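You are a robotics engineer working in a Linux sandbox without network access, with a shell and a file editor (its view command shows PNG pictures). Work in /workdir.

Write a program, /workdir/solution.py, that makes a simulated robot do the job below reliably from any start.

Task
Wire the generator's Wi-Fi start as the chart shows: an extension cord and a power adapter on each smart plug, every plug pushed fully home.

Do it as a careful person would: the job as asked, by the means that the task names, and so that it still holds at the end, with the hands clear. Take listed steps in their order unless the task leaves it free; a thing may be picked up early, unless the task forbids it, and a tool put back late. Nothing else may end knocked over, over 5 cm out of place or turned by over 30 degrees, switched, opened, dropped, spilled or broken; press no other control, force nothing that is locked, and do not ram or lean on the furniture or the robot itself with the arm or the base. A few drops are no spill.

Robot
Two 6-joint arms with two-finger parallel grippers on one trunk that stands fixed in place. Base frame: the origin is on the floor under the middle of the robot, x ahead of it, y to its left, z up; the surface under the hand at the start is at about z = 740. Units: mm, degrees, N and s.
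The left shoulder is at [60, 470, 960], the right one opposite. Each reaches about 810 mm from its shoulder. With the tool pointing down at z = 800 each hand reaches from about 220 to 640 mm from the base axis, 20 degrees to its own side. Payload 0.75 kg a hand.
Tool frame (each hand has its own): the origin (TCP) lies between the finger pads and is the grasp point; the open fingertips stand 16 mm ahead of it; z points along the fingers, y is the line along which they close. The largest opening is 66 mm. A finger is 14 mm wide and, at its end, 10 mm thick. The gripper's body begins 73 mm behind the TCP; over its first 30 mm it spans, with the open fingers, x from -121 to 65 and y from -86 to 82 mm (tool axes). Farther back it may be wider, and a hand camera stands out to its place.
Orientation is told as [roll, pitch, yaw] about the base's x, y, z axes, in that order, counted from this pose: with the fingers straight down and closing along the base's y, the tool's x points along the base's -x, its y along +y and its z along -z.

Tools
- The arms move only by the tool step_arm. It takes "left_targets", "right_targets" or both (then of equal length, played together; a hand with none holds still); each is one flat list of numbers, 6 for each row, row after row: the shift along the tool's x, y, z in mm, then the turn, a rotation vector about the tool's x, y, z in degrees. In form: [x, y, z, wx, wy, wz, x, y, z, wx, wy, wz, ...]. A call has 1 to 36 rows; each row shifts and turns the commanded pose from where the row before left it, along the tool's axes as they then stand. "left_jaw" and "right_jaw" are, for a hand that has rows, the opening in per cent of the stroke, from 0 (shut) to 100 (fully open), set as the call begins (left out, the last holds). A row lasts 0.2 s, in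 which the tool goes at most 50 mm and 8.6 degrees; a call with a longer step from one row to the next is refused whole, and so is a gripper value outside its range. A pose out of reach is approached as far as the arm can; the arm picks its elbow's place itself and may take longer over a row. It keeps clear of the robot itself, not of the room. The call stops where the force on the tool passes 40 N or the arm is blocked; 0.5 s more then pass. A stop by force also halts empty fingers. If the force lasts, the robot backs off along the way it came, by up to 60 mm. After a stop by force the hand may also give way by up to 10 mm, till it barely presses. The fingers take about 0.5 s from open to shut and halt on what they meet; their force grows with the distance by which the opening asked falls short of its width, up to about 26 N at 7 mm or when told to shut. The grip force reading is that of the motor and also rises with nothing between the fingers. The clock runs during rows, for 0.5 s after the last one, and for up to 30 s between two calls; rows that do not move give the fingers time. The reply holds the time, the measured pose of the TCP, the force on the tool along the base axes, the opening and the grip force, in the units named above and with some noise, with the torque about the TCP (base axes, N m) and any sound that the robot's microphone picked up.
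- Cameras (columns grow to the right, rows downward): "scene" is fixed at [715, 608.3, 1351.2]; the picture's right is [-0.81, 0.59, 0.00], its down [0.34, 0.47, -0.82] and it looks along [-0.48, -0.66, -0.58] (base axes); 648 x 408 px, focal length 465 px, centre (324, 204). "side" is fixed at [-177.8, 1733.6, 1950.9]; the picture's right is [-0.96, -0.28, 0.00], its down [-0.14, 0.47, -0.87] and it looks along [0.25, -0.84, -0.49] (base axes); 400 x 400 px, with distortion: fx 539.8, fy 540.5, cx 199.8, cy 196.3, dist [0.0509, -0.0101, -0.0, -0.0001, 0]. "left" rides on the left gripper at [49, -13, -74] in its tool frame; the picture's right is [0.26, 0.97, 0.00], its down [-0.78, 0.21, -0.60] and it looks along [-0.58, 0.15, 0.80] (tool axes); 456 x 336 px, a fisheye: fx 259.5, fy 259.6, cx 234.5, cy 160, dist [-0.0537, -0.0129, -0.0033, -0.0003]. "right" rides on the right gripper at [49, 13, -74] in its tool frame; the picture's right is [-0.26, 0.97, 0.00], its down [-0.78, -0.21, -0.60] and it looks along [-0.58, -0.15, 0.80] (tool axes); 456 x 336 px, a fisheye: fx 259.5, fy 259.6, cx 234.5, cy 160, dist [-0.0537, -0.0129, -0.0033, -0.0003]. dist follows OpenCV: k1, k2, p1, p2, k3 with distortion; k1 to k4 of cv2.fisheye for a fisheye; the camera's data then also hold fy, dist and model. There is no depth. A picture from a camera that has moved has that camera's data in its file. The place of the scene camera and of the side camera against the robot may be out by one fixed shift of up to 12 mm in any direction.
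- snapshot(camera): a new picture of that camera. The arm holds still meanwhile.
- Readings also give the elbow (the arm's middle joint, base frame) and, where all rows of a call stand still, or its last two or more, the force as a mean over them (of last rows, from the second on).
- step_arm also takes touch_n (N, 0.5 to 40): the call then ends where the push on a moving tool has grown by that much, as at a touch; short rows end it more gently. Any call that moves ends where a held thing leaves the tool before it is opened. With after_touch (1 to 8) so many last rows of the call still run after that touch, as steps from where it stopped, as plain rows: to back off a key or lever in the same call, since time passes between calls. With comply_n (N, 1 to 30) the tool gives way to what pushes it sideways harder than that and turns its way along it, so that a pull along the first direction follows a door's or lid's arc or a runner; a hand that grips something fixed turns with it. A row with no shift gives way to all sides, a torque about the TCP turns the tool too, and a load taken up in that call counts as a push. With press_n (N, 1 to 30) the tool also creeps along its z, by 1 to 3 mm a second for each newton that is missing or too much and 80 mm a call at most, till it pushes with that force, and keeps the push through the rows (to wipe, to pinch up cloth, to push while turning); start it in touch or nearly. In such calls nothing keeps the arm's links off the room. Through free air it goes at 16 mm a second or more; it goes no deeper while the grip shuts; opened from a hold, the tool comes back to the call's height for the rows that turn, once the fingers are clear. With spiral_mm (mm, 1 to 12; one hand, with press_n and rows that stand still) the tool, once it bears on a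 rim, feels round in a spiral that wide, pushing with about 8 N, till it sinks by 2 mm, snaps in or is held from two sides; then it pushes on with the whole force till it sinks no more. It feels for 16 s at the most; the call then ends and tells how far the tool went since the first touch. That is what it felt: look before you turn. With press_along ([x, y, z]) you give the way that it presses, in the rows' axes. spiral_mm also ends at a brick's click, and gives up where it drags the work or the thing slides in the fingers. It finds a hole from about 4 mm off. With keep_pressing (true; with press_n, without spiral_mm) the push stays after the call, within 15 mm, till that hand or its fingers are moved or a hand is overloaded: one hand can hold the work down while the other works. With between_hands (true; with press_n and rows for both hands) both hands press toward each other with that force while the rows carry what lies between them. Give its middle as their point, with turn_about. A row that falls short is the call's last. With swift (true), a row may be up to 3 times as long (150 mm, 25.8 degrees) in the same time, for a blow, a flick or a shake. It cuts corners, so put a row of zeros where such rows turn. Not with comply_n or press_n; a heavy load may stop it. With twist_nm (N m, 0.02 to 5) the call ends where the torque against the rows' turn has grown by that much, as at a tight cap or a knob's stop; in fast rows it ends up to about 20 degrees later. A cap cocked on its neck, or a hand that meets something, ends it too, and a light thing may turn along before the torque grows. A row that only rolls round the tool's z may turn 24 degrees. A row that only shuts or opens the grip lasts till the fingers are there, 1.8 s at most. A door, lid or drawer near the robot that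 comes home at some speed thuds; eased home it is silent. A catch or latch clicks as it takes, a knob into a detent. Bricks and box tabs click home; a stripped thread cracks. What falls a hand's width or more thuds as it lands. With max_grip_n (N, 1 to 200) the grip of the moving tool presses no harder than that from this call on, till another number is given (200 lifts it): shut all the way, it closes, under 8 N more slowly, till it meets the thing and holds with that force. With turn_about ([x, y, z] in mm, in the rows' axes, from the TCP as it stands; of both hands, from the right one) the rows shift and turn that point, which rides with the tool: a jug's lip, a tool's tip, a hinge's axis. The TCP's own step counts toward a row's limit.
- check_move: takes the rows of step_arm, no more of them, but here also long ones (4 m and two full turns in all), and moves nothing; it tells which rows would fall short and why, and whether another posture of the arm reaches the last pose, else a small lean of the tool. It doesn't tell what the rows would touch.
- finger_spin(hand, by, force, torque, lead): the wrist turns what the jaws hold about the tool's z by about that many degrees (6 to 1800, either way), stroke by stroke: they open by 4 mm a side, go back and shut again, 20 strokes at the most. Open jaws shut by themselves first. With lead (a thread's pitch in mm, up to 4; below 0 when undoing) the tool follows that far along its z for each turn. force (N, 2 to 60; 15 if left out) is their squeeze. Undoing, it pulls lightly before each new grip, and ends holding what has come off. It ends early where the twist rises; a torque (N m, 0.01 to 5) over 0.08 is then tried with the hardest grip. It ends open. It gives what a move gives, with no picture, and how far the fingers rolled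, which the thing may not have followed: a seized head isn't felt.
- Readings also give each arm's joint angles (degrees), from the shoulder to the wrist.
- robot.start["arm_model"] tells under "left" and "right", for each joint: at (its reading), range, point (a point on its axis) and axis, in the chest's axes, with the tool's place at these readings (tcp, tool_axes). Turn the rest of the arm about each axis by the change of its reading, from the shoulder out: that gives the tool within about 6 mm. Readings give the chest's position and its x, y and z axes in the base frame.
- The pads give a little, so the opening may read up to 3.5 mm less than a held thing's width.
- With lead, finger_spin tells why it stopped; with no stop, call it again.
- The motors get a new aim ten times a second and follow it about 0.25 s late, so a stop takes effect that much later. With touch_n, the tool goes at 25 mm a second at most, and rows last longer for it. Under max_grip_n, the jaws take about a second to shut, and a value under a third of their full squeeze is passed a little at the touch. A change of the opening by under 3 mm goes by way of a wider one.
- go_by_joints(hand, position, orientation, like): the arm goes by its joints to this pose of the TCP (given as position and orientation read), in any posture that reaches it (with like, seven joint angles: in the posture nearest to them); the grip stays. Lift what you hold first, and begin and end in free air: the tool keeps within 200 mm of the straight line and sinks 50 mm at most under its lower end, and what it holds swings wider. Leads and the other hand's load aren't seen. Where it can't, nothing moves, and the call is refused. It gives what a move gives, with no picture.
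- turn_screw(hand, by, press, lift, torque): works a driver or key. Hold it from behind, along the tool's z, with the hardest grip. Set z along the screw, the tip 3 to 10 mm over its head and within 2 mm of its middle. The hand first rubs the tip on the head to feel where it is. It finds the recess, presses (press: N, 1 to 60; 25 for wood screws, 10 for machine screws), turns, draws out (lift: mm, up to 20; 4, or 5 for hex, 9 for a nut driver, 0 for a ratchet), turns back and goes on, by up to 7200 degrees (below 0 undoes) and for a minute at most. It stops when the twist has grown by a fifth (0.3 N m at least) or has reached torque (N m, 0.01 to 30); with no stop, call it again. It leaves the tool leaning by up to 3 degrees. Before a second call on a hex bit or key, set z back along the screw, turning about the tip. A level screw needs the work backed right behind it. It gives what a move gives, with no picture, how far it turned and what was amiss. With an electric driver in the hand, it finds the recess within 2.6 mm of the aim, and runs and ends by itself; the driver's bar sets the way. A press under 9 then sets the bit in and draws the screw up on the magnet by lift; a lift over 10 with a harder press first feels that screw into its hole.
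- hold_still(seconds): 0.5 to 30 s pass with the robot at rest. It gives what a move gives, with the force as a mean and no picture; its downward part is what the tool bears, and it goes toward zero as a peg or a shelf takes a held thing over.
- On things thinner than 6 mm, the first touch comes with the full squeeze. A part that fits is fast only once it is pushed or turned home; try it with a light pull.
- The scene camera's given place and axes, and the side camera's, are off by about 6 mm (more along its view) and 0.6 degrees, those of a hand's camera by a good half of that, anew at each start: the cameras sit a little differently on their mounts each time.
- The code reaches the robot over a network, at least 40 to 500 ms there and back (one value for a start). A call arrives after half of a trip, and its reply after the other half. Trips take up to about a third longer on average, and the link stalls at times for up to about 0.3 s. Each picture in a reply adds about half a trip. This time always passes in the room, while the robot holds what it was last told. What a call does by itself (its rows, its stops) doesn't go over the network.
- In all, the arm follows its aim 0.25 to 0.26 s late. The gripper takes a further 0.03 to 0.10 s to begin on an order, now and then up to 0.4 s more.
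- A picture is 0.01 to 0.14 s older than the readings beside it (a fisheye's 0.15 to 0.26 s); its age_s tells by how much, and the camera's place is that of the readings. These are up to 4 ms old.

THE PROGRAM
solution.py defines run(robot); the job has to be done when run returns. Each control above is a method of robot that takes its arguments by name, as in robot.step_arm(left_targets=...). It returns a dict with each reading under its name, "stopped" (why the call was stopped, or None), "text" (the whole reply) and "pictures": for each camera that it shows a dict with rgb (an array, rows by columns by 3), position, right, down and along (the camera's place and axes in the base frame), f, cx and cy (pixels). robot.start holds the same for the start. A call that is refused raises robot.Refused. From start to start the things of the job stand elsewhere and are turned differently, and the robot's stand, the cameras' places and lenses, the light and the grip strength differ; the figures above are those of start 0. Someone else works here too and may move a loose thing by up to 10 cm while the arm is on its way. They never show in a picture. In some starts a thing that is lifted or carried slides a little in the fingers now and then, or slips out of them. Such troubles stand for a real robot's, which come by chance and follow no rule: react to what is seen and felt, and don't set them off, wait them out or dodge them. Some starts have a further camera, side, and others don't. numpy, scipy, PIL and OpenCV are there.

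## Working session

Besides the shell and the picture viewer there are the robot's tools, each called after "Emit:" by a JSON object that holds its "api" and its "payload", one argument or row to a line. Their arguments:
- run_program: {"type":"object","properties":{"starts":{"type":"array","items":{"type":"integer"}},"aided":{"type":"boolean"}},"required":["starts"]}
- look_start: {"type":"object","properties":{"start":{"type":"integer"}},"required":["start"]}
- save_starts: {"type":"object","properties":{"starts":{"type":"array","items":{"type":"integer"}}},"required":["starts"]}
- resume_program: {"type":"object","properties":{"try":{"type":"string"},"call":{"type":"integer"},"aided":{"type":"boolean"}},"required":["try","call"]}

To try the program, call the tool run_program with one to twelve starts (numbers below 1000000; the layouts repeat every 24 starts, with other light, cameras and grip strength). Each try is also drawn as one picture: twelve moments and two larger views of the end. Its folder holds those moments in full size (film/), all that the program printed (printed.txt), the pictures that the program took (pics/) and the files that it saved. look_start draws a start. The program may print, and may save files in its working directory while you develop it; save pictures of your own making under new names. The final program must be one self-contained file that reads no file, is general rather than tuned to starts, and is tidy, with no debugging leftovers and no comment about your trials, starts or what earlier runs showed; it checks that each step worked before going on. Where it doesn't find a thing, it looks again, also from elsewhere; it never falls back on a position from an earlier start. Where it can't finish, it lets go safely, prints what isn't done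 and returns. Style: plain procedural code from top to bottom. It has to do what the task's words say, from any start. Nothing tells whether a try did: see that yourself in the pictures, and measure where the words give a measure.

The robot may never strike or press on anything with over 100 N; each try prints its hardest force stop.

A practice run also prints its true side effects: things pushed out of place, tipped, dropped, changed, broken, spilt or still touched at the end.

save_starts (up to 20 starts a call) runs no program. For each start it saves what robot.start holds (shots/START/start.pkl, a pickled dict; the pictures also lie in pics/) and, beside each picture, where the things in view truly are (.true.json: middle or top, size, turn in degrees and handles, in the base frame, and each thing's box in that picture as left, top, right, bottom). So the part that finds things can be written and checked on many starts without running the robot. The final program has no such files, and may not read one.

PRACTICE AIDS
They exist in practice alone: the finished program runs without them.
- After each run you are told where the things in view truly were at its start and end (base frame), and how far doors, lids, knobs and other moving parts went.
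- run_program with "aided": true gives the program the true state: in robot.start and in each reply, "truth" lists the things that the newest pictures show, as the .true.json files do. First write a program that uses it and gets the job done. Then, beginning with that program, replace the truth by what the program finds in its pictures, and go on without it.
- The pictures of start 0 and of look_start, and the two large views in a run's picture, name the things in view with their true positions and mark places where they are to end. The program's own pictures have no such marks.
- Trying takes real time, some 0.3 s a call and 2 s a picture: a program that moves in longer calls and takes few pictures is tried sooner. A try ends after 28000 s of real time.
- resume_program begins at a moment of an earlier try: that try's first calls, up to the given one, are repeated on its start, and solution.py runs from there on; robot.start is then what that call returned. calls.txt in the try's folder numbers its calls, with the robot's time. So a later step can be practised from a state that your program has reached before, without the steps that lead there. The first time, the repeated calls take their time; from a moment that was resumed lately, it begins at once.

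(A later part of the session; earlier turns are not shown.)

```bash
cd /workdir; ls; ls src; wc -l src/*; cat mk.sh; cat src/a_geom.py src/b_shapes.py
```

```text
__pycache__
crop.py
det0.pkl
det1.pkl
dev0.py
dev1.py
dev_arm.py
devviz.py
e16.py
e17.py
fits0.pkl
lay0.pkl
lay1.pkl
mk.sh
mont.py
off.py
old
pics
runs
s1.py
s10.py
s11.py
s2.py
s3.py
s4.py
s5.py
s6.py
s7.py
s8.py
s9.py
shots
show.py
solution.py
src
start0
v
a_geom.py
b_shapes.py
c_vision.py
d_detect.py
e_arms.py
f_room.py
g_look.py
h_handle.py
   59 src/a_geom.py
  140 src/b_shapes.py
  230 src/c_vision.py
  114 src/d_detect.py
  182 src/e_arms.py
  136 src/f_room.py
  216 src/g_look.py
  209 src/h_handle.py
 1286 total
#!/bin/bash
cat src/a_geom.py src/b_shapes.py src/c_vision.py "$@" > solution.py; python3 -m py_compile solution.py
from collections import namedtuple
from functools import cache
from itertools import permutations, product

import cv2
import numpy as np
from scipy.optimize import least_squares
from scipy.spatial import ConvexHull
from scipy.spatial.transform import Rotation


# ---------------------------------------------------------------- poses

def turn(vector):
    """Rotation matrix of a rotation vector in degrees."""
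    return cv2.Rodrigues(np.radians(np.array(vector, float)))[0]


def angles(R):
    """Rotation vector in degrees of a rotation matrix."""
    return Rotation.from_matrix(R[:3, :3]).as_rotvec(degrees=True)


def pose(position=(0, 0, 0), rotation=(0, 0, 0)):
    """4 x 4 pose from a position and a rotation matrix or vector."""
    T = np.eye(4)
    T[:3, :3] = rotation if np.ndim(rotation) == 2 else turn(rotation)
    T[:3, 3] = position
    return T


def inverse(T):
    return pose(-T[:3, :3].T @ T[:3, 3], T[:3, :3].T)


def carry(T, points):
    return np.asarray(points, float) @ T[:3, :3].T + T[:3, 3]


def step(six):
    """The pose of a small shift and turn, and below its reverse."""
    return pose(six[:3], six[3:])


def offset(T):
    return np.r_[T[:3, 3], angles(T)]


def length(v):
    return float(np.linalg.norm(v))


def wrap(degrees):
    return (degrees + 180) % 360 - 180


def heading(T):
    return np.degrees(np.arctan2(T[1, 0], T[0, 0]))



# ---------------------------------------------------------------- the things, in mm
# A shape is a set of convex solids and flat marks, with spots that show (1) or lack (-1) a material when it lies flat.
# A connector's x axis points the way it is pushed in (a socket's: the way it faces) from the middle of its
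# mating face. A box's z axis points out of its sockets.

def corners(wide, high, radius):
    """Outline of a rectangle with rounded corners, from its half sizes."""
    arc = np.radians(np.linspace(0, 90, 5))
    return np.array([(sx * (wide - radius) + radius * np.cos(a), sy * (high - radius) + radius * np.sin(a))
                     for k, (sx, sy) in enumerate([(1, 1), (-1, 1), (-1, -1), (1, -1)]) for a in arc + k * np.pi / 2])


def loft(*sections):
    """A solid through cross sections (x, half width, half height, corner radius)."""
    return np.array([(x, y, z) for x, *size in sections for y, z in corners(*size)])


def block(low, high, radius):
    """A box with rounded edges."""
    middle, half = np.add(low, high) / 2, np.subtract(high, low) / 2
    return middle + loft(*[(way * (half[0] - radius + radius * np.sin(a)), half[1] - cut, half[2] - cut, radius - cut)
                           for way in (-1, 1) for a in np.radians([0, 30, 60, 85])
                           for cut in [radius * (1 - np.cos(a))]])


def rod(*sections):
    return loft(*[(x, radius, radius, radius - .01) for x, radius in sections])


def patch(x0, x1, y0, y1, z):
    return np.array([(x0, y0, z), (x1, y0, z), (x1, y1, z), (x0, y1, z)], float)


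def plate(y, *size):
    return np.c_[corners(*size) + (0, y), np.zeros(20)]


def spots(material, sign, xs, ys, z):
    return [((x, y, z), material, sign) for x in xs for y in ys]


def slots(x, way):
    return [(np.array([(x, y - 1.3, -3.9), (x, y + 1.3, -3.9), (x, y + 1.3, 3.9), (x, y - 1.3, 3.9)])[::way], 'hole')
            for y in (-6.35, 6.35)]


BLADES = [(patch(0, 15.2, y - .8, y + .8, 3.15), 'white') for y in (-6.35, 6.35)]
SOCKET_GAP = 31.1


def cord_end(mix, prongs):
    body = loft((0, 12.2, 9.65, 4.3), (-1.1, 13.3, 10.75, 5.4), (-19.7, 13.25, 10.15, 4.8), (-31.1, 9.7, 8.1, 5.45))
    tail = loft((-31.1, 9.85, 8.7, 5.45), (-51.4, 6, 6, 5.99))
    return {'solids': [(body, mix), (tail, mix), (rod((-50, 4), (-60, 5)), None)] + (BLADES if prongs else []),
            'marks': [] if prongs else slots(0, 1), 'rest': 10.5,
            'spots': spots(mix, 1, (-4, -11, -18, -25), (-7, 0, 7), 3) + spots(mix, 1, (-32, -39, -46), (0,), 3)
            + spots(mix, -1, (-4, -18), (-20, 20), 3) + spots(mix, -1, (-44, -56), (-14, 14), 3)
            + spots(mix, -1, (8,), (-9, 0, 9), 3)}


def smart_plug(mix):
    body = np.vstack([block((-37.1, -25.8, -15.5), (0, 19.8, 15.85), 2.85),
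                      block((-37.1, -23.8, -13.9), (0, 35.95, 9.8), 2.85)])
    return {'solids': [(body, 'white')] + BLADES,
            'marks': [(patch(-34, -3.25, -19.45, 10.2, 15.95), mix)] + slots(-37.1, -1), 'rest': 15.5,
            'spots': spots(mix, 1, (-30, -25, -12, -7), (-15, -5, 6), 15)
            + spots('white', 1, (-30, -18, -7), (15, 22, 29), 15) + spots('bench', 1, (-52, 14), (-18, 22), 0)
            + spots('bench', 1, (-18,), (-38, 48), 0)}


def adapter():
    return {'solids': [(block((-35.9, -27.7, -15), (0, 27.7, 15), 2.4), 'black'),
                       (rod((-35.9, 3.5), (-47, 2.5)), None)] + BLADES, 'marks': [], 'rest': 15.,
            'spots': spots('black', 1, (-32, -18, -4), (-24, -10, 10, 24), 3) + spots('black', 1, (-42, -47), (0,), 3)
            + spots('black', -1, (-47, 11), (-20, 20), 3) + spots('black', -1, (-28, -8), (-39, 39), 3)
            + spots('black', -1, (8, 13), (0,), 3)}


def barrel():
    body = loft((0, 5.5, 5.5, 2), (-.85, 6.3, 6.3, 2.8), (-25, 6.3, 6.3, 2.8), (-25.85, 5.5, 5.5, 2))
    return {'solids': [(body, 'black'), (rod((-25.85, 3.7), (-37, 2)), 'black'),
                       (rod((0, 1.4), (7.3, 1.4), (8.5, .4)), 'white'), (rod((-36, 1.6), (-43, 2)), None)],
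            'marks': [], 'rest': 6.4,
            'spots': spots('black', 1, (-3, -9, -16, -22), (-3, 3), 2) + spots('black', 1, (-29, -34), (0,), 2)
            + spots('black', -1, (-4, -14, -24), (-12, 12), 2) + spots('black', -1, (-36,), (-9, 9), 2)
            + spots('black', -1, (6, 11), (0,), 2)}


def labels(x):
    """START lies toward a box's -y, STOP toward its +y."""
    return [(patch(x, x + 16.85, y - 21.95, y + 21.95, .1), mix)
            for y, mix in ((-SOCKET_GAP, 'green'), (SOCKET_GAP, 'red'))]


def label_spots(x):
    return (spots('green', 1, (x + 2.5, x + 14.5), (-49, -37, -25, -13), 0)
            + spots('red', 1, (x + 2.5, x + 14.5), (13, 25, 37, 49), 0) + spots('bench', -1, (-15, 20), (-54, 0, 54), 0))


def outlet():
    marks = labels(-40.45)
    for y in (-SOCKET_GAP, SOCKET_GAP):
        marks += [(patch(-3.9, 3.9, y + side - 1.35, y + side + 1.35, 0), 'hole') for side in (-6.35, 6.35)]
        marks += [(plate(y, 16.05, 18.55, 11.65), 'bright')]
    return {'solids': [(block((-44.75, -61.85, -38.2), (28.8, 61.85, .1), 1.1), 'white')], 'marks': marks,
            'rest': 38.2, 'spots': label_spots(-40.45)}


def relay():
    holes = [(plate(y, 3.07, 3.07, 3.06), 'hole') for y in (-SOCKET_GAP, SOCKET_GAP)]
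    return {'solids': [(block((-47.5, -62.25, -37.45), (26.95, 62.25, 0), 4.85), 'white')],
            'marks': labels(-39.45) + holes, 'rest': 37.45, 'spots': label_spots(-39.45)}


def chart():
    """The easel, from the middle of its lower front edge."""
    across = range(-195, 196, 30)
    return {'solids': [(np.array([(x, y, z) for x, z in ((0, 0), (153, 265), (193, 0)) for y in (-210., 210)]), None)],
            'marks': [], 'rest': 0.,
            'spots': spots('card', 1, (4,), across, 7) + spots('card', -1, (-7,), across, 0)
            + [spot for z in (7, 40, 80) for spot in spots('card', 1, (.58 * z,), (-203, -190, 190, 203), z)
               + spots('card', -1, (.58 * z,), (-230, -217, 217, 230), z)]}


def fingers(opening):
    """The two fingers in the tool's axes. Only their tips are matched; the rest just hides things."""
    tip = [(-1.87, .1, 17.02), (8.17, .1, 17.02), (7.62, 2.09, 18.13)]
    waist = [(16, 18.3, -22), (-6.5, 11.35, -22), (-15.7, 3.85, -22), (11.85, 4.9, -22)]
    base = [(-26.3, 6.75, -52), (14, 7.75, -45), (19.7, 26, -40), (-10, 20, -52)]
    root = [(x, y, z) for x, z in ((24, -40), (31, -52), (25, -75), (-20, -75), (-22, -52)) for y in (7, 32)]
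    return {'solids': [(np.add(points, (0, opening / 2, 0)) * (1, side, 1), mix) for side in (1, -1)
                       for points, mix in ((tip + waist, 'black'), (waist + base, None), (root, None))], 'marks': []}


SHAPES = {'green socket': cord_end('moss', False), 'green plug': cord_end('moss', True),
          'orange socket': cord_end('orange', False), 'orange plug': cord_end('orange', True),
          'green smart plug': smart_plug('green'), 'red smart plug': smart_plug('red'),
          'adapter': adapter(), 'barrel': barrel(), 'outlet': outlet(), 'relay': relay(), 'chart': chart()}
```

```bash
cd /workdir; cat src/c_vision.py src/d_detect.py
```

```text
# ---------------------------------------------------------------- pictures

# Mixes of red, green and blue that are higher inside a material than around it.
MIXES = {'orange': (.6, 0, -.6), 'red': (.8, -.8, 0), 'green': (-.6, 1.2, -.6), 'moss': (-.3, .9, -1.1),
         'black': (-.15, -.15, -.5), 'white': (1.2, 0, -.6), 'bright': (.5, .5, 0), 'hole': (-.4, -.4, 0)}
BENCH_COLOUR = np.array([.8, 1., 1.21])


def develop(picture):
    """A picture with its colours scaled to those of the bench, and its lens."""
    rgb = np.asarray(picture['rgb'], np.float32)
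    r, g, b = cv2.split(rgb + 6)
    bench = (b > 1.25 * r) & (g > 1.08 * r) & (b > 1.03 * g) & (g > 50)
    level = np.median(rgb[bench], axis=0) if bench.mean() > .02 else BENCH_COLOUR * 130
    gain = BENCH_COLOUR / level
    if level[2] > 235:
        gain[:] = gain[1]
    return {'rgb': rgb * gain.astype(np.float32), 'maps': {},
            'f': np.array([picture['f'], picture['fy']]), 'centre': np.array([picture['cx'], picture['cy']]),
            'dist': np.array(picture['dist'], float), 'blank': cv2.dilate(blank_corners(rgb), np.ones((9, 9)))}


def blank_corners(rgb):
    """Where the picture ends: its rim and the corners outside the lens's circle."""
    rows, cols = np.indices(rgb.shape[:2])
    outside = np.hypot(rows - rgb.shape[0] / 2, cols - rgb.shape[1] / 2) > 246
    outside[[0, -1]] = outside[:, [0, -1]] = True
    return outside.astype(np.uint8)


def mix_map(view, mix, blur=.6):
    if (mix, blur) not in view['maps']:
        view['maps'][mix, blur] = cv2.GaussianBlur(view['rgb'] @ np.float32(MIXES[mix]), (0, 0), blur)
    return view['maps'][mix, blur]


def sample(image, pixels):
    flat = np.float32(pixels).reshape(-1, 2)
    count = len(flat)
    flat = np.resize(flat, (count // 256 + 1, 256, 2))
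    values = cv2.remap(image, flat, None, cv2.INTER_LINEAR, borderMode=cv2.BORDER_REPLICATE)
    return values.reshape(-1, *image.shape[2:])[:count].reshape(*pixels.shape[:-1], *image.shape[2:])


def project(view, points):
    """Pixels of points given in the camera's axes."""
    across = np.hypot(points[..., 0], points[..., 1]) + 1e-9
    angle = np.minimum(np.arctan2(across, points[..., 2]), 1.45)
    bent = angle * np.polyval(np.r_[view['dist'][::-1], 1], angle ** 2)
    return points[..., :2] * (bent / across)[..., None] * view['f'] + view['centre']


def rays(view, pixels):
    flat = (np.asarray(pixels, float) - view['centre']) / view['f']
    bent = np.hypot(flat[..., 0], flat[..., 1]) + 1e-9
    angle = bent
    for _ in range(8):
        angle = np.minimum(bent / np.polyval(np.r_[view['dist'][::-1], 1], angle ** 2), 1.45)
    return np.concatenate([flat * (np.sin(angle) / bent)[..., None], np.cos(angle)[..., None]], -1)


def in_picture(view, pixels):
    return sample(view['blank'], pixels) == 0


# ---------------------------------------------------------------- fitting shapes to pictures

def rim(points):
    """Indices of the corners on the outline of a convex solid, and the planes through the lens that bound it."""
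    flat = points[:, :2] / np.maximum(points[:, 2:], .1 * np.hypot(points[:, :1], points[:, 1:2]) + 1e-3)
    corners = cv2.convexHull(np.float32(flat), returnPoints=False)[:, 0]
    lines = np.c_[flat[corners], np.ones(len(corners))]
    planes = np.cross(lines, np.roll(lines, -1, 0))
    return corners, planes / (np.linalg.norm(planes, axis=1, keepdims=True) + 1e-12)


def covers(shape, T):
    """What a shape at T in the camera's axes hides."""
    solids = [carry(T, solid) for solid, _ in shape['solids']]
    return [rim(points)[1] for points in solids if points[:, 2].max() > 5]


def hidden(points, covering, margin):
    """Which points lie in the picture within the given outlines, widened by a margin in radians."""
    directions = points / np.linalg.norm(points, axis=-1, keepdims=True)
    result = np.zeros(points.shape[:-1], bool)
    for planes in covering:
        result |= (directions @ planes.T).min(-1) > -margin
    return result


def outline(view, shape, T, covering=(), spacing=3.):
    """Points on the visible edges of a shape at T: in its own axes, in pixels, with the outward normal."""
    solids = [(solid, mix, *rim(carry(T, solid))) for solid, mix in shape['solids']]
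    eye = inverse(T)[:3, 3]
    loops = [(solid[corners], mix, [s[3] for s in solids if s[0] is not solid])
             for solid, mix, corners, _ in solids if mix]
    for mark, mix in shape['marks']:
        facing = np.cross(mark, np.roll(mark, -1, 0)).sum(0)
        sight = eye - mark.mean(0)
        if facing @ sight > .25 * length(facing) * length(sight):
            loops.append((mark[::-1], mix, [s[3] for s in solids[1:]]))
    found = []
    for number, (loop, mix, others) in enumerate(loops):
        sides = np.roll(loop, -1, 0) - loop
        pixels = project(view, carry(T, loop))
        run = np.r_[0, np.cumsum(np.linalg.norm(np.roll(pixels, -1, 0) - pixels, axis=1) + 1e-6)]
        count = int(np.clip(run[-1] / spacing, 6, 300))
        place = np.interp((np.arange(count) + .5) * run[-1] / count, run, np.arange(len(run)))
        side = place.astype(int)
        points = loop[side] + sides[side] * (place - side)[:, None]
        seen = carry(T, points)
        pixels = project(view, seen)
        along = project(view, carry(T, points + sides[side] * 1e-3)) - pixels
        normals = along[:, ::-1] * [1, -1] / (np.linalg.norm(along, axis=1, keepdims=True) + 1e-12)
        own = ~hidden(seen, others, .004)
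        shown = in_picture(view, pixels) & ~hidden(seen, covering, .012) & (seen[:, 2] > 10)
        found.append((points[own], pixels[own], normals[own], np.full(own.sum(), mix), shown[own],
                      np.full(own.sum(), number)))
    points, pixels, normals, mixes, shown, numbers = (np.concatenate(part) for part in zip(*found))
    return {'points': points[shown], 'pixels': pixels[shown], 'normals': normals[shown], 'mixes': mixes[shown],
            'loops': numbers[shown], 'share': shown.mean()}


def find_edges(view, edge, reach):
    """For each outline point, how far outward the picture's edge lies, and how clear it is (0 to 1)."""
    shifts = np.arange(-2 * reach - 1.5, 2 * reach + 1.6, .5)
    lines = edge['pixels'][:, None] + edge['normals'][:, None] * shifts[:, None]
    profile = np.zeros(lines.shape[:2], np.float32)
    for mix in set(edge['mixes']):
        chosen = edge['mixes'] == mix
        profile[chosen] = sample(mix_map(view, mix), lines[chosen])
    drop = profile[:, :-3] - profile[:, 3:]
    shifts = (shifts[:-3] + shifts[3:]) / 2
    before, middle, after = drop[:, :-2], drop[:, 1:-1], drop[:, 2:]
    merit = np.where((middle >= before) & (middle > after), np.clip(middle, 0, .3), 0)
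    best = np.argmax(merit * np.exp(-.5 * (shifts[1:-1] / reach) ** 2), axis=1)
    row = np.arange(len(best))
    a, b, c = before[row, best], middle[row, best], after[row, best]
    fine = np.clip(.25 * (c - a) / np.maximum(2 * b - a - c, 1e-6), -.25, .25)
    return shifts[1:-1][best] + fine, np.clip((merit[row, best] - .02) / .1, 0, 1)


def edge_equations(view, shape, T, covering, reach):
    """Normal equations for a step of the shape in its own axes, and how well its outline matches."""
    edge = outline(view, shape, T, covering)
    if len(edge['points']) < 8:
        return np.zeros((6, 6)), np.zeros(6), 0., 0.
    miss, clear = find_edges(view, edge, reach)
    seen = carry(T, edge['points'])
    slope = np.stack([np.sum((project(view, seen + .01 * T[:3, i]) - edge['pixels']) * edge['normals'], 1)
                      for i in range(3)], 1) / .01
    J = np.c_[slope, np.radians(np.cross(edge['points'], slope))]
    weight = clear / (1 + (miss / (.6 * reach)) ** 2) ** 2 / (.7 + .35 * reach) ** 2
    match = np.mean(clear * np.exp(-.5 * miss ** 2))
    return (J.T * weight) @ J, (J.T * weight) @ miss, match, edge['share']


def fit(view, shape, T, spread, covering=(), prior=None, reaches=(5, 4, 3, 2, 1.5, 1, 1)):
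    """Refines a shape's pose in the camera's axes. The prior pose holds within the spread (mm, degrees)."""
    prior = T if prior is None else prior
    stiffness = np.diag(1 / np.square(np.array(spread, float)))
    for reach in reaches:
        H, g, match, share = edge_equations(view, shape, T, covering, reach)
        T = T @ step(np.linalg.solve(H + stiffness, g + stiffness @ offset(inverse(T) @ prior)))
    return {'T': T, 'match': match, 'share': share, 'H': H}


def search(view, shape, poses, radius, covering=(), keep=4):
    """The best matches among the given poses, each shifted across the picture by up to radius pixels."""
    stride = 2 if radius < 40 else 3
    grid = np.arange(-(radius // stride), radius // stride + 1, dtype=int) * stride
    shifts = np.stack(np.meshgrid(grid, grid), -1).reshape(-1, 2)
    shifts = shifts[np.hypot(*shifts.T) <= radius]
    pad = int(radius) + 2
    width = view['blank'].shape[1] + 2 * pad
    slopes, results = {}, []
    for T in poses:
        edge = outline(view, shape, T, covering, spacing=5.)
        if len(edge['points']) < 8:
            continue
        index = (np.round(edge['pixels']).astype(int) + pad) @ [1, width]
        total = 0
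        for mix in set(edge['mixes']):
            if mix not in slopes:
                smooth = mix_map(view, mix, 1.5)
                slopes[mix] = [np.pad(np.gradient(smooth, axis=axis) * (view['blank'] == 0), pad).ravel()
                               for axis in (1, 0)]
            chosen = edge['mixes'] == mix
            where = index[chosen, None] + shifts @ [1, width]
            dx, dy = slopes[mix][0][where], slopes[mix][1][where]
            nx, ny = np.float32(edge['normals'][chosen].T[..., None])
            drop = -(dx * nx + dy * ny) - .7 * np.abs(dx * ny - dy * nx)
            total = total + np.clip(drop / .05, 0, 1).sum(0)
        best = np.argmax(total)
        middle = carry(T, edge['points'].mean(0))
        moved = rays(view, project(view, middle) + shifts[best]) * length(middle)
        results.append((total[best] / (len(index) + 8), pose(moved - middle) @ T))
    return [T for _, T in sorted(results, key=lambda result: -result[0])[:keep]]



def adjoint(T):
    """Turns a small step taken before T into the same step taken after it."""
    R = T[:3, :3].T
    return np.block([[R, R @ np.radians(np.cross(T[:3, 3], np.eye(3)))], [np.zeros((3, 3)), R]])


def fit_pair(views, shapes, poses, priors, spreads, coverings, reaches=(4, 3, 2, 1.5, 1, 1)):
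    """Fits two shapes in one or two views. The poses are the second shape in the first one's axes, the first shape
    in the first view and, with two views, the second shape in the second view."""
    stiffness = np.diag(1 / np.square(np.ravel(spreads).astype(float)))
    for reach in reaches:
        H = stiffness.copy()
        g = stiffness @ np.concatenate([offset(inverse(T) @ prior) for T, prior in zip(poses, priors)])
        matches = []
        for k, view in enumerate(views):
            across = inverse(poses[0]) if k else poses[0]
            own, other = np.zeros((2, 6, len(H)))
            own[:, 6 * k + 6:6 * k + 12] = np.eye(6)
            other[:, 6 * k + 6:6 * k + 12] = adjoint(across)
            other[:, :6] = -adjoint(across) if k else np.eye(6)
            sightings = [(shapes[k], poses[k + 1], own), (shapes[1 - k], poses[k + 1] @ across, other)]
            for (shape, T, J), beside in zip(sightings, sightings[::-1]):
                h, pull, match, _ = edge_equations(view, shape, T, coverings[k] + covers(*beside[:2]), reach)
                H += J.T @ h @ J
                g += J.T @ pull
                matches.append(match)
        poses = [T @ step(change) for T, change in zip(poses, np.linalg.solve(H, g).reshape(-1, 6))]
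    return poses, matches, np.sqrt(np.diag(np.linalg.inv(H)))[:6]


# ---------------------------------------------------------------- finding shapes on the bench

BENCH = 740.
CELL = 3.
GRID = np.stack(np.meshgrid(np.arange(150, 801, CELL), np.arange(-600, 541, CELL), indexing='ij'), -1)


def materials(view):
    """For each material, where the picture shows it."""
    if 'materials' not in view:
        r, g, b = cv2.split(np.log(cv2.GaussianBlur(view['rgb'], (0, 0), .6) + .05))
        warm, sunny, light = r - g, g - b, (r + g + b) / 3
        greenish = (sunny - warm > .22) & (warm < -.08) & (sunny > .02)
        plain = (abs(warm) < .16) & (abs(sunny) < .2) & (warm + sunny > -.24)
        view['materials'] = {
            'orange': (warm > .1) & (sunny > .25), 'red': (warm > .22) & (sunny < .25),
            'green': greenish & (g > -.1), 'moss': greenish & (g < .3), 'white': plain & (light > .15),
            'black': (light < -.75) & ~greenish | plain & (light < -.05),
            'card': (abs(warm - .03) < .1) & (abs(sunny - .12) < .17) & (light > -.15),
            'bench': (warm + sunny < -.24) & (sunny < -.05) & (light > -.75)}
    return view['materials']


def plan_view(view, material, height):
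    """A map of the plane at this height: 1 where it shows the material, -1 where not, 0 where it is out of sight."""
    if height not in view['maps']:
        seen = carry(inverse(view['camera']), np.dstack([GRID, np.full(GRID.shape[:2], BENCH + height)]))
        pixels = project(view, seen)
        view['maps'][height] = pixels, (sample(view['masked'], pixels) == 0) & (seen[..., 2] > 30)
    pixels, shown = view['maps'][height]
    return np.int8(shown) * (2 * np.int8(sample(np.uint8(materials(view)[material]), pixels)) - 1)


def tally(view, shape, yaws):
    """How well the shape's spots agree with the picture, from -1 to 1, for each yaw and cell of the grid."""
    pad = int(max(length(point) for point, _, _ in shape['spots']) / CELL) + 2
    planes = {key: np.pad(plan_view(view, key[0], key[1] + shape['rest']), pad)
              for key in {(material, point[2]) for point, material, _ in shape['spots']}}
    scores = np.zeros((len(yaws), *GRID.shape[:2]), np.int8)
    for score, yaw in zip(scores, yaws):
        R = turn((0, 0, yaw))
        for point, material, sign in shape['spots']:
            i, j = np.round((R @ point)[:2] / CELL).astype(int) + pad
            score += sign * planes[material, point[2]][i:i + score.shape[0], j:j + score.shape[1]]
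    return scores / np.float32(len(shape['spots']))


def candidates(view, shape, count):
    """Poses in which the shape may lie, by its colours."""
    yaws = np.arange(0, 360, 10)
    scores = tally(view, shape, yaws)
    for _ in range(count):
        k, i, j = np.unravel_index(np.argmax(scores), scores.shape)
        if scores[k, i, j] < .4:
            return
        yield pose((*GRID[i, j], BENCH + shape['rest']), (0, 0, yaws[k]))
        scores[np.arange(k - 4, k + 5) % len(yaws), max(i - 7, 0):i + 8, max(j - 7, 0):j + 8] = 0


def colour_share(view, shape, T, sign=1):
    """The share of the shape's visible spots of this sign that agree with the picture."""
    chosen = [spot for spot in shape['spots'] if spot[2] == sign and spot[1] != 'bench']
    pixels = project(view, carry(T, np.reshape([point for point, _, _ in chosen], (-1, 3))))
    cols, rows = np.clip(np.round(pixels).astype(int), 0, np.subtract(view['masked'].shape[::-1], 1)).T
    agree = [materials(view)[material][row, col] == (sign > 0)
             for (_, material, _), row, col in zip(chosen, rows, cols) if not view['masked'][row, col]]
    return np.mean(agree) if agree else float(sign < 0)


def refine(view, shape, guess, radius, spread, turns=((0, 0, 0),), covering=()):
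    """The best fit of a shape near a guess in the base frame, searched within a radius in pixels."""
    start = inverse(view['camera']) @ guess
    covering = view['covering'] + list(covering)
    poses = [start @ pose(rotation=vector) for vector in turns]
    if radius:
        poses = search(view, shape, poses, radius, covering, keep=2)
    fits = [fit(view, shape, T, spread, covering) for T in poses]
    best = max(fits, key=lambda found: found['match'], default={'T': start, 'match': 0., 'share': 0.})
    return {**best, 'view': view}


def seen_pose(found):
    return found['view']['camera'] @ found['T']


def middle(shape, T):
    return carry(T, shape['solids'][0][0].mean(0))


def prong_match(found):
    """From -1 to 1: whether a pair of prongs shows in front of a cord's end."""
    covering = found['view']['covering'] + covers(SHAPES['green socket'], found['T'])
    match, share = edge_equations(found['view'], {'solids': BLADES, 'marks': []}, found['T'], covering, 1.)[2:]
    return np.clip((match - .3) * 4, -1, 1) * share


def detect(view, shape, round_shape):
    """Fits of the shape wherever its colours suggest it. A round shape may lie on its side or askew."""
    turns = [(roll, 0, yaw) for yaw in (-8, 0, 8) for roll in ((0, 90) if round_shape else (0,))]
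    spread = (12, 12, 12, 10, 6, 12) if round_shape else (12, 12, 12, 3, 3, 12)
    about_face = pose(middle(shape, np.eye(4)) * (2, 2, 0), (0, 0, 180))
    results = []
    for guess in candidates(view, shape, 5):
        found = refine(view, shape, guess, 8, spread, turns)
        if found['match'] > .45 and not round_shape:
            found = max(found, refine(view, shape, seen_pose(found) @ about_face, 0, spread), key=lambda f: f['match'])
        if found['match'] > .5 and found['share'] > .55 and colour_share(view, shape, found['T']) > .55:
            sight = seen_pose(found)[:3, 3] - view['camera'][:3, 3]
            steep = min(1, -sight[2] / length(sight) + .2)
            apart = min(1, colour_share(view, shape, found['T'], -1) + .25)
            results.append({**found, 'quality': found['match'] * found['share'] ** .5 * steep * apart})
    return results
```

```bash
cd /workdir; cat src/e_arms.py src/f_room.py
```

```text
# ---------------------------------------------------------------- the arms
# Joint angles and tool poses are the true ones: the readings plus the bias that the cameras reveal.

SIDE = {'left': 1., 'right': -1.}
OTHER = {'left': 'right', 'right': 'left'}
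LINKS = [(2, (0, 0, 0)), (1, (60, 0, 300)), (1, (0, 0, 0)), (0, (300, 0, 0)), (1, (0, 0, 0)), (0, (200, 0, 0))]
WRIST_TO_TOOL = np.array([[0., 0, 1], [0, 1, 0], [-1, 0, 0]])
LOWEST = np.array([-170, -100, -85, -170, 12, -170.])
HIGHEST = np.array([170, 68, 85, 170, 120, 170.])
STIFFNESS = np.array([150, 300, 300, 60, 130, 12.5])  # N m a radian
FRICTION = np.array([.16, 1., .35, .1, .17, .1])  # degrees by which a joint trails its aim
SAG = np.array([.05, -.7, .2, 0, -.1, 0])
STROKE = 66.2
ROBOT = {}
ARMS = {}


class Trouble(Exception):
    """A step went wrong and has to be tried again."""


def frames(hand, joints):
    """The frame of each joint and, last, of the tool."""
    result = [pose((60, 470 * SIDE[hand], 960))]
    for (axis, link), angle in zip(LINKS, joints):
        R = turn(np.eye(3)[axis] * angle)
        result.append(result[-1] @ pose(R @ link, R))
    return result[:-1] + [result[-1] @ pose(rotation=WRIST_TO_TOOL)]


def forward(hand, joints):
    return frames(hand, joints)[-1]


def solve(hand, T):
    """Joint angles for a tool pose. One out of reach gets a stretched elbow, beyond its range."""
    wrist = T[:3, 3] - 200 * T[:3, 2] - (60, 470 * SIDE[hand], 960)
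    upper, bend, span = np.hypot(60, 300), np.arctan2(60, 300), length(wrist)
    shoulder = np.arccos(min((upper ** 2 + span ** 2 - 300 ** 2) / (2 * upper * span), 1))
    elbow = np.arccos(max((upper ** 2 + 300 ** 2 - span ** 2) / (2 * upper * 300), -1))
    rise = np.arctan2(wrist[2], length(wrist[:2]))
    q = np.degrees([np.arctan2(wrist[1], wrist[0]), np.pi / 2 - rise - shoulder - bend, np.pi / 2 - elbow + bend])
    R = (turn((0, 0, q[0])) @ turn((0, q[1] + q[2], 0))).T @ T[:3, :3] @ WRIST_TO_TOOL.T
    return np.r_[q, np.degrees([np.arctan2(R[1, 0], -R[2, 0]), np.arccos(np.clip(R[0, 0], -1, 1)),
                                np.arctan2(R[0, 1], R[0, 2])])]


def slack(joints):
    """Degrees left to the nearest limit. A nearly stretched elbow counts as one."""
    return min((joints - LOWEST).min(), (HIGHEST - joints).min(), (joints[2] + 66) / 2)


def jacobian(hand, joints, point):
    """Shift (mm a radian) and turn of a point that rides with the tool, for each joint, in base axes."""
    chain = frames(hand, joints)
    axes = np.array([T[:3, axis] for T, (axis, _) in zip(chain, LINKS)])
    return np.c_[np.cross(axes, point - np.array([T[:3, 3] for T in chain[:-1]])), axes].T


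def leaning(position, direction, tilt):
    """A tool pose with the fingers leaning toward a direction. A positive tilt puts the camera on top."""
    return pose(position, turn((0, 0, direction + 180)) @ turn((0, tilt, 0)) @ np.diag([-1., 1, -1]))


def raised(T, height):
    return pose((0, 0, height)) @ T


def read_joints(hand):
    reply = ROBOT['reply']
    R = Rotation.from_euler('xyz', reply[hand + '_orientation'], degrees=True).as_matrix()
    return solve(hand, pose(reply[hand + '_position'], R @ np.diag([-1., 1, -1])))


def joints_now(hand):
    return read_joints(hand) + ARMS[hand]['bias']


def tool_now(hand):
    return forward(hand, joints_now(hand))


def opening_now(hand):
    return ROBOT['reply'][hand + '_opening']


def aim_for(hand, joints, way=0):
    """The aim that leaves the joints at these angles when each comes from the given way (-1 to 1)."""
    low, high = ARMS[hand]['lead']
    return joints - ARMS[hand]['bias'] + (low + high) / 2 + (high - low) / 2 * way


def divide(hand, waypoints, pace):
    """Joint angles along the waypoints in steps of at most pace mm, and a turn to match."""
    path = []
    for a, b in zip(waypoints, waypoints[1:]):
        poses = [forward(hand, a + (b - a) * t) for t in np.linspace(0, 1, 9)]
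        steps = np.array([offset(inverse(p) @ q) for p, q in zip(poses, poses[1:])]) * 8
        count = int(max(np.linalg.norm(steps[:, :3], axis=1).max() / pace, abs(b - a).max() / 12,
                        np.linalg.norm(steps[:, 3:], axis=1).max() / min(7, pace / 2))) + 1
        path += [a + (b - a) * (k + 1) / count for k in range(count)]
    return path


def drive(aims, pace=35, rest=2, **options):
    """Takes one or both arms through lists of aims, and notes what is heard."""
    paths = {hand: divide(hand, [ARMS[hand]['aim']] + list(aims[hand]), pace) for hand in aims}
    count = max(map(len, paths.values())) + rest
    for first in range(0, count, 36):
        for hand, path in paths.items():
            part = (path + path[-1:] * count)[first:min(first + 36, count)]
            poses = [forward(hand, q) for q in [ARMS[hand]['aim']] + part]
            options[hand + '_targets'] = [float(v) for a, b in zip(poses, poses[1:]) for v in offset(inverse(a) @ b)]
            ARMS[hand]['aim'] = part[-1]
        reply = ROBOT['reply'] = ROBOT['robot'].step_arm(**options)
        ROBOT['snapped'] |= 'snap' in str(reply.get('heard'))
        if reply['stopped'] or 'out of reach' in reply['text']:
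            for hand in paths:
                ARMS[hand]['aim'] = read_joints(hand)
            raise Trouble(reply['stopped'] or 'the arm fell short')


def jaw(hand, opening):
    return {hand + '_jaw': float(np.clip(100 * opening / STROKE, 0, 100))}


def grip(hand, opening):
    drive({hand: [ARMS[hand]['aim']]}, rest=4, **jaw(hand, opening))


def learn_lead(hand, way, gain):
    """Notes how far the joints that have just turned the given way trail their aims."""
    arm = ARMS[hand]
    miss = np.clip(arm['aim'] - aim_for(hand, joints_now(hand), way), -1, 1)
    arm['lead'] += gain * miss * abs(way) * np.where([way < 0, way > 0], 1, .5)


def follow(hand, waypoints, pace=35, **options):
    """Goes through lists of joint angles in free air."""
    changes = np.diff([joints_now(hand)] + list(waypoints), axis=0)
    drive({hand: [aim_for(hand, q, np.clip(change / .05, -1, 1)) for q, change in zip(waypoints, changes)]},
          pace, **options)


def line(hand, start, end):
    """Joint angles along a straight line between two tool poses."""
    change = offset(inverse(start) @ end)
    count = int(length(change[:3]) / 20 + length(change[3:]) / 10) + 1
    return [solve(hand, start @ step(change * (k + 1) / count)) for k in range(count)]


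def go_straight(hand, T, pace=15, **options):
    follow(hand, line(hand, tool_now(hand), T), pace, **options)


def run_up(hand, T, direction):
    """Comes to a pose with every joint turning the way it will go on along a direction, so friction is repeatable."""
    q = solve(hand, T)
    rate = solve(hand, pose(direction) @ T) - q
    way = np.where(rate < 0, -1., 1.)
    back = way * np.maximum(5 * abs(rate), .3)
    drive({hand: [aim_for(hand, q - back, -way)] * 2 + [aim_for(hand, q - back * t, way) for t in (1, .7, .4, .15, 0)]},
          pace=12)
    learn_lead(hand, way, .75)


def go_on(hand, T, pace=4):
    """Continues a run-up to a pose."""
    q = joints_now(hand)
    drive({hand: [ARMS[hand]['aim'] + waypoint - q for waypoint in line(hand, tool_now(hand), T)]}, pace)


def give(hand, point, force):
    """How far the joints' aims must lead to push with a force (N) at a point."""
    return np.degrees(jacobian(hand, joints_now(hand), point)[:3].T @ force / 1000 / STIFFNESS)


def relax(hands):
    """Lets the arms stay where they are without pushing."""
    drive({hand: [aim_for(hand, joints_now(hand))] for hand in hands}, pace=4)


# ---------------------------------------------------------------- what is where, and keeping clear of it

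PLACES = {}  # each thing's pose
SEATS = {}  # for what is plugged in: its host, and its pose in the host's axes


def kind_of(name):
    return name if name in SHAPES else name.split()[-1]


def family(name):
    """'cord', 'smart plug', 'adapter', 'barrel' or the name of a fixture."""
    kind = kind_of(name)
    return 'smart plug' if 'smart' in kind else 'cord' if ' ' in kind else kind


def members(name):
    """A thing and what is plugged into it, each with its pose in the thing's axes."""
    return [(name, np.eye(4))] + [(other, T) for other, (host, T) in SEATS.items() if host == name]


def note_place(name, T):
    for other, inside in members(name):
        PLACES[other] = T @ inside


def shape_of(name):
    """A thing's shape with what is plugged into it."""
    shape = SHAPES[kind_of(name)]
    if len(members(name)) == 1:
        return shape
    solids = [(carry(T, solid), mix) for other, T in members(name)
              for solid, mix in SHAPES[kind_of(other)]['solids'] if len(solid) > 4]
    hosts = members(name) if family(name) == 'smart plug' else members(name)[:1]
    return {**shape, 'solids': solids,
            'spots': [(tuple(carry(T, point).round(1)), material, sign) for other, T in hosts
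                      for point, material, sign in SHAPES[kind_of(other)]['spots'] if sign > 0 and material != 'bench']}


def brick(low, high, count=(2, 2, 2)):
    return np.stack(np.meshgrid(*map(np.linspace, low, high, count)), -1).reshape(-1, 3)


@cache
def bounds(kind):
    """The corners of a simple solid around a kind of thing."""
    solids = [solid for solid, mix in SHAPES[kind]['solids'] if mix]
    return brick(np.vstack(solids).min(0), np.vstack(solids).max(0)) if solids else SHAPES[kind]['solids'][0][0]


def walls(points):
    """Twelve planes that bound a solid with up to eight corners."""
    return np.resize(ConvexHull(points).equations, (12, 4))


HAND_BLOCKS = [(np.eye(4), (-26, -86, -104), (26, 86, -73), (4, 11, 3)),
               (np.eye(4), (-33, -33, -235), (33, 33, -104), (3, 3, 7)),
               (pose((-88, 0, -114), (0, 27, 0)), (-24, -25, -23), (24, 25, 23), (4, 4, 4)),
               (pose((54, 0, -79)), (-24, -25, -12), (14, 25, 12), (4, 4, 3))]


def finger_points(opening):
    return np.array([(x * (7 + (16 - z) / 3), side * (opening / 2 + y * (10 - min(z, 0) * .42)), z)
                     for z in (16, 8, 0, -10, -22, -35, -48, -62) for x in (-1, -.33, .33, 1)
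                     for y in (0, .5, 1) for side in (-1, 1)])


@cache
def hand_points(opening):
    """Points all over the hand, in the tool's axes."""
    return np.vstack([finger_points(opening)] + [carry(T, brick(*block)) for T, *block in HAND_BLOCKS])


def load_points(name):
    """Points all over a thing and what is plugged into it, in its own axes."""
    return np.vstack([carry(T, brick(bounds(kind_of(other))[0], bounds(kind_of(other))[-1], (5, 4, 3)))
                      for other, T in members(name)])


def laden_points(hand):
    """Points all over a hand and what it holds, in the tool's axes."""
    arm = ARMS[hand]
    points = hand_points(round(opening_now(hand)))
    return np.vstack([points, carry(arm['grasp'], load_points(arm['holds']))]) if arm['holds'] else points


def obstacles(without=(), hands=(), shrink=0):
    """The things that lie about, except the named ones, and the given hands, as bounding planes.
    Loose things may be shrunk, to let the fingers nudge them aside."""
    skipped = [other for name in [*without, *(arm['holds'] for arm in ARMS.values())] if name
               for other, _ in members(name)]
    room = [walls(carry(T, bounds(kind_of(name)))) + (0, 0, 0, shrink * (' ' in name and name not in SEATS))
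            for name, T in PLACES.items() if name not in skipped]
    for hand in hands:
        fingers_and_load = laden_points(hand)[laden_points(hand)[:, 2] > -65]
        blocks = [carry(T, brick(low, high)) for T, low, high, _ in HAND_BLOCKS]
        room += [walls(carry(tool_now(hand), points))
                 for points in blocks + [brick(fingers_and_load.min(0), fingers_and_load.max(0))]]
    return np.reshape(room, (-1, 12, 4))


def clearance(points, room):
    """The least distance from the points to the obstacles; below zero inside one."""
    if not len(room):
        return np.inf
    return float((room.reshape(-1, 4) @ np.c_[points, np.ones(len(points))].T).reshape(len(room), 12, -1).max(1).min())


def ease(hand, poses, points, room, floor=3):
    """How freely a hand takes all these poses: 1 with room to spare, below 0 not at all."""
    result = min(1, *[slack(solve(hand, T)) / 12 for T in poses])
    for T in poses:
        if result > 0:
            placed = carry(T, points)
            result = min(result, (clearance(placed, room) - 2) / 10, (placed[:, 2].min() - BENCH - floor) * 10)
    return result


def travel(hand, goal, pace=35, **options):
    """Goes to a tool pose up, over and down, as low as keeps clear of everything."""
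    room, points, start = obstacles(hands=[OTHER[hand]]), laden_points(hand), tool_now(hand)
    routes = []
    for rise in (0, 30, 60, 100, 150):
        top = min(start[2, 3], goal[2, 3]) + rise
        first, last = (raised(T, max(0, top - T[2, 3])) for T in (start, goal))
        over = [solve(hand, first), solve(hand, last)]
        path = divide(hand, over, 20)
        gaps = [min(clearance(placed, room), placed[:, 2].min() - BENCH)
                for placed in (carry(forward(hand, q), points) for q in path)]
        if rise == 0 or min(map(slack, over)) > -8:
            routes.append((min(min(gaps), 22) - rise / 25,
                           line(hand, start, first)[:int(top - start[2, 3] > 1) * 99] + over[1:]
                           + line(hand, last, goal)[:int(top - goal[2, 3] > 1) * 99]))
    follow(hand, max(routes, key=lambda route: route[0])[1], pace, **options)
```

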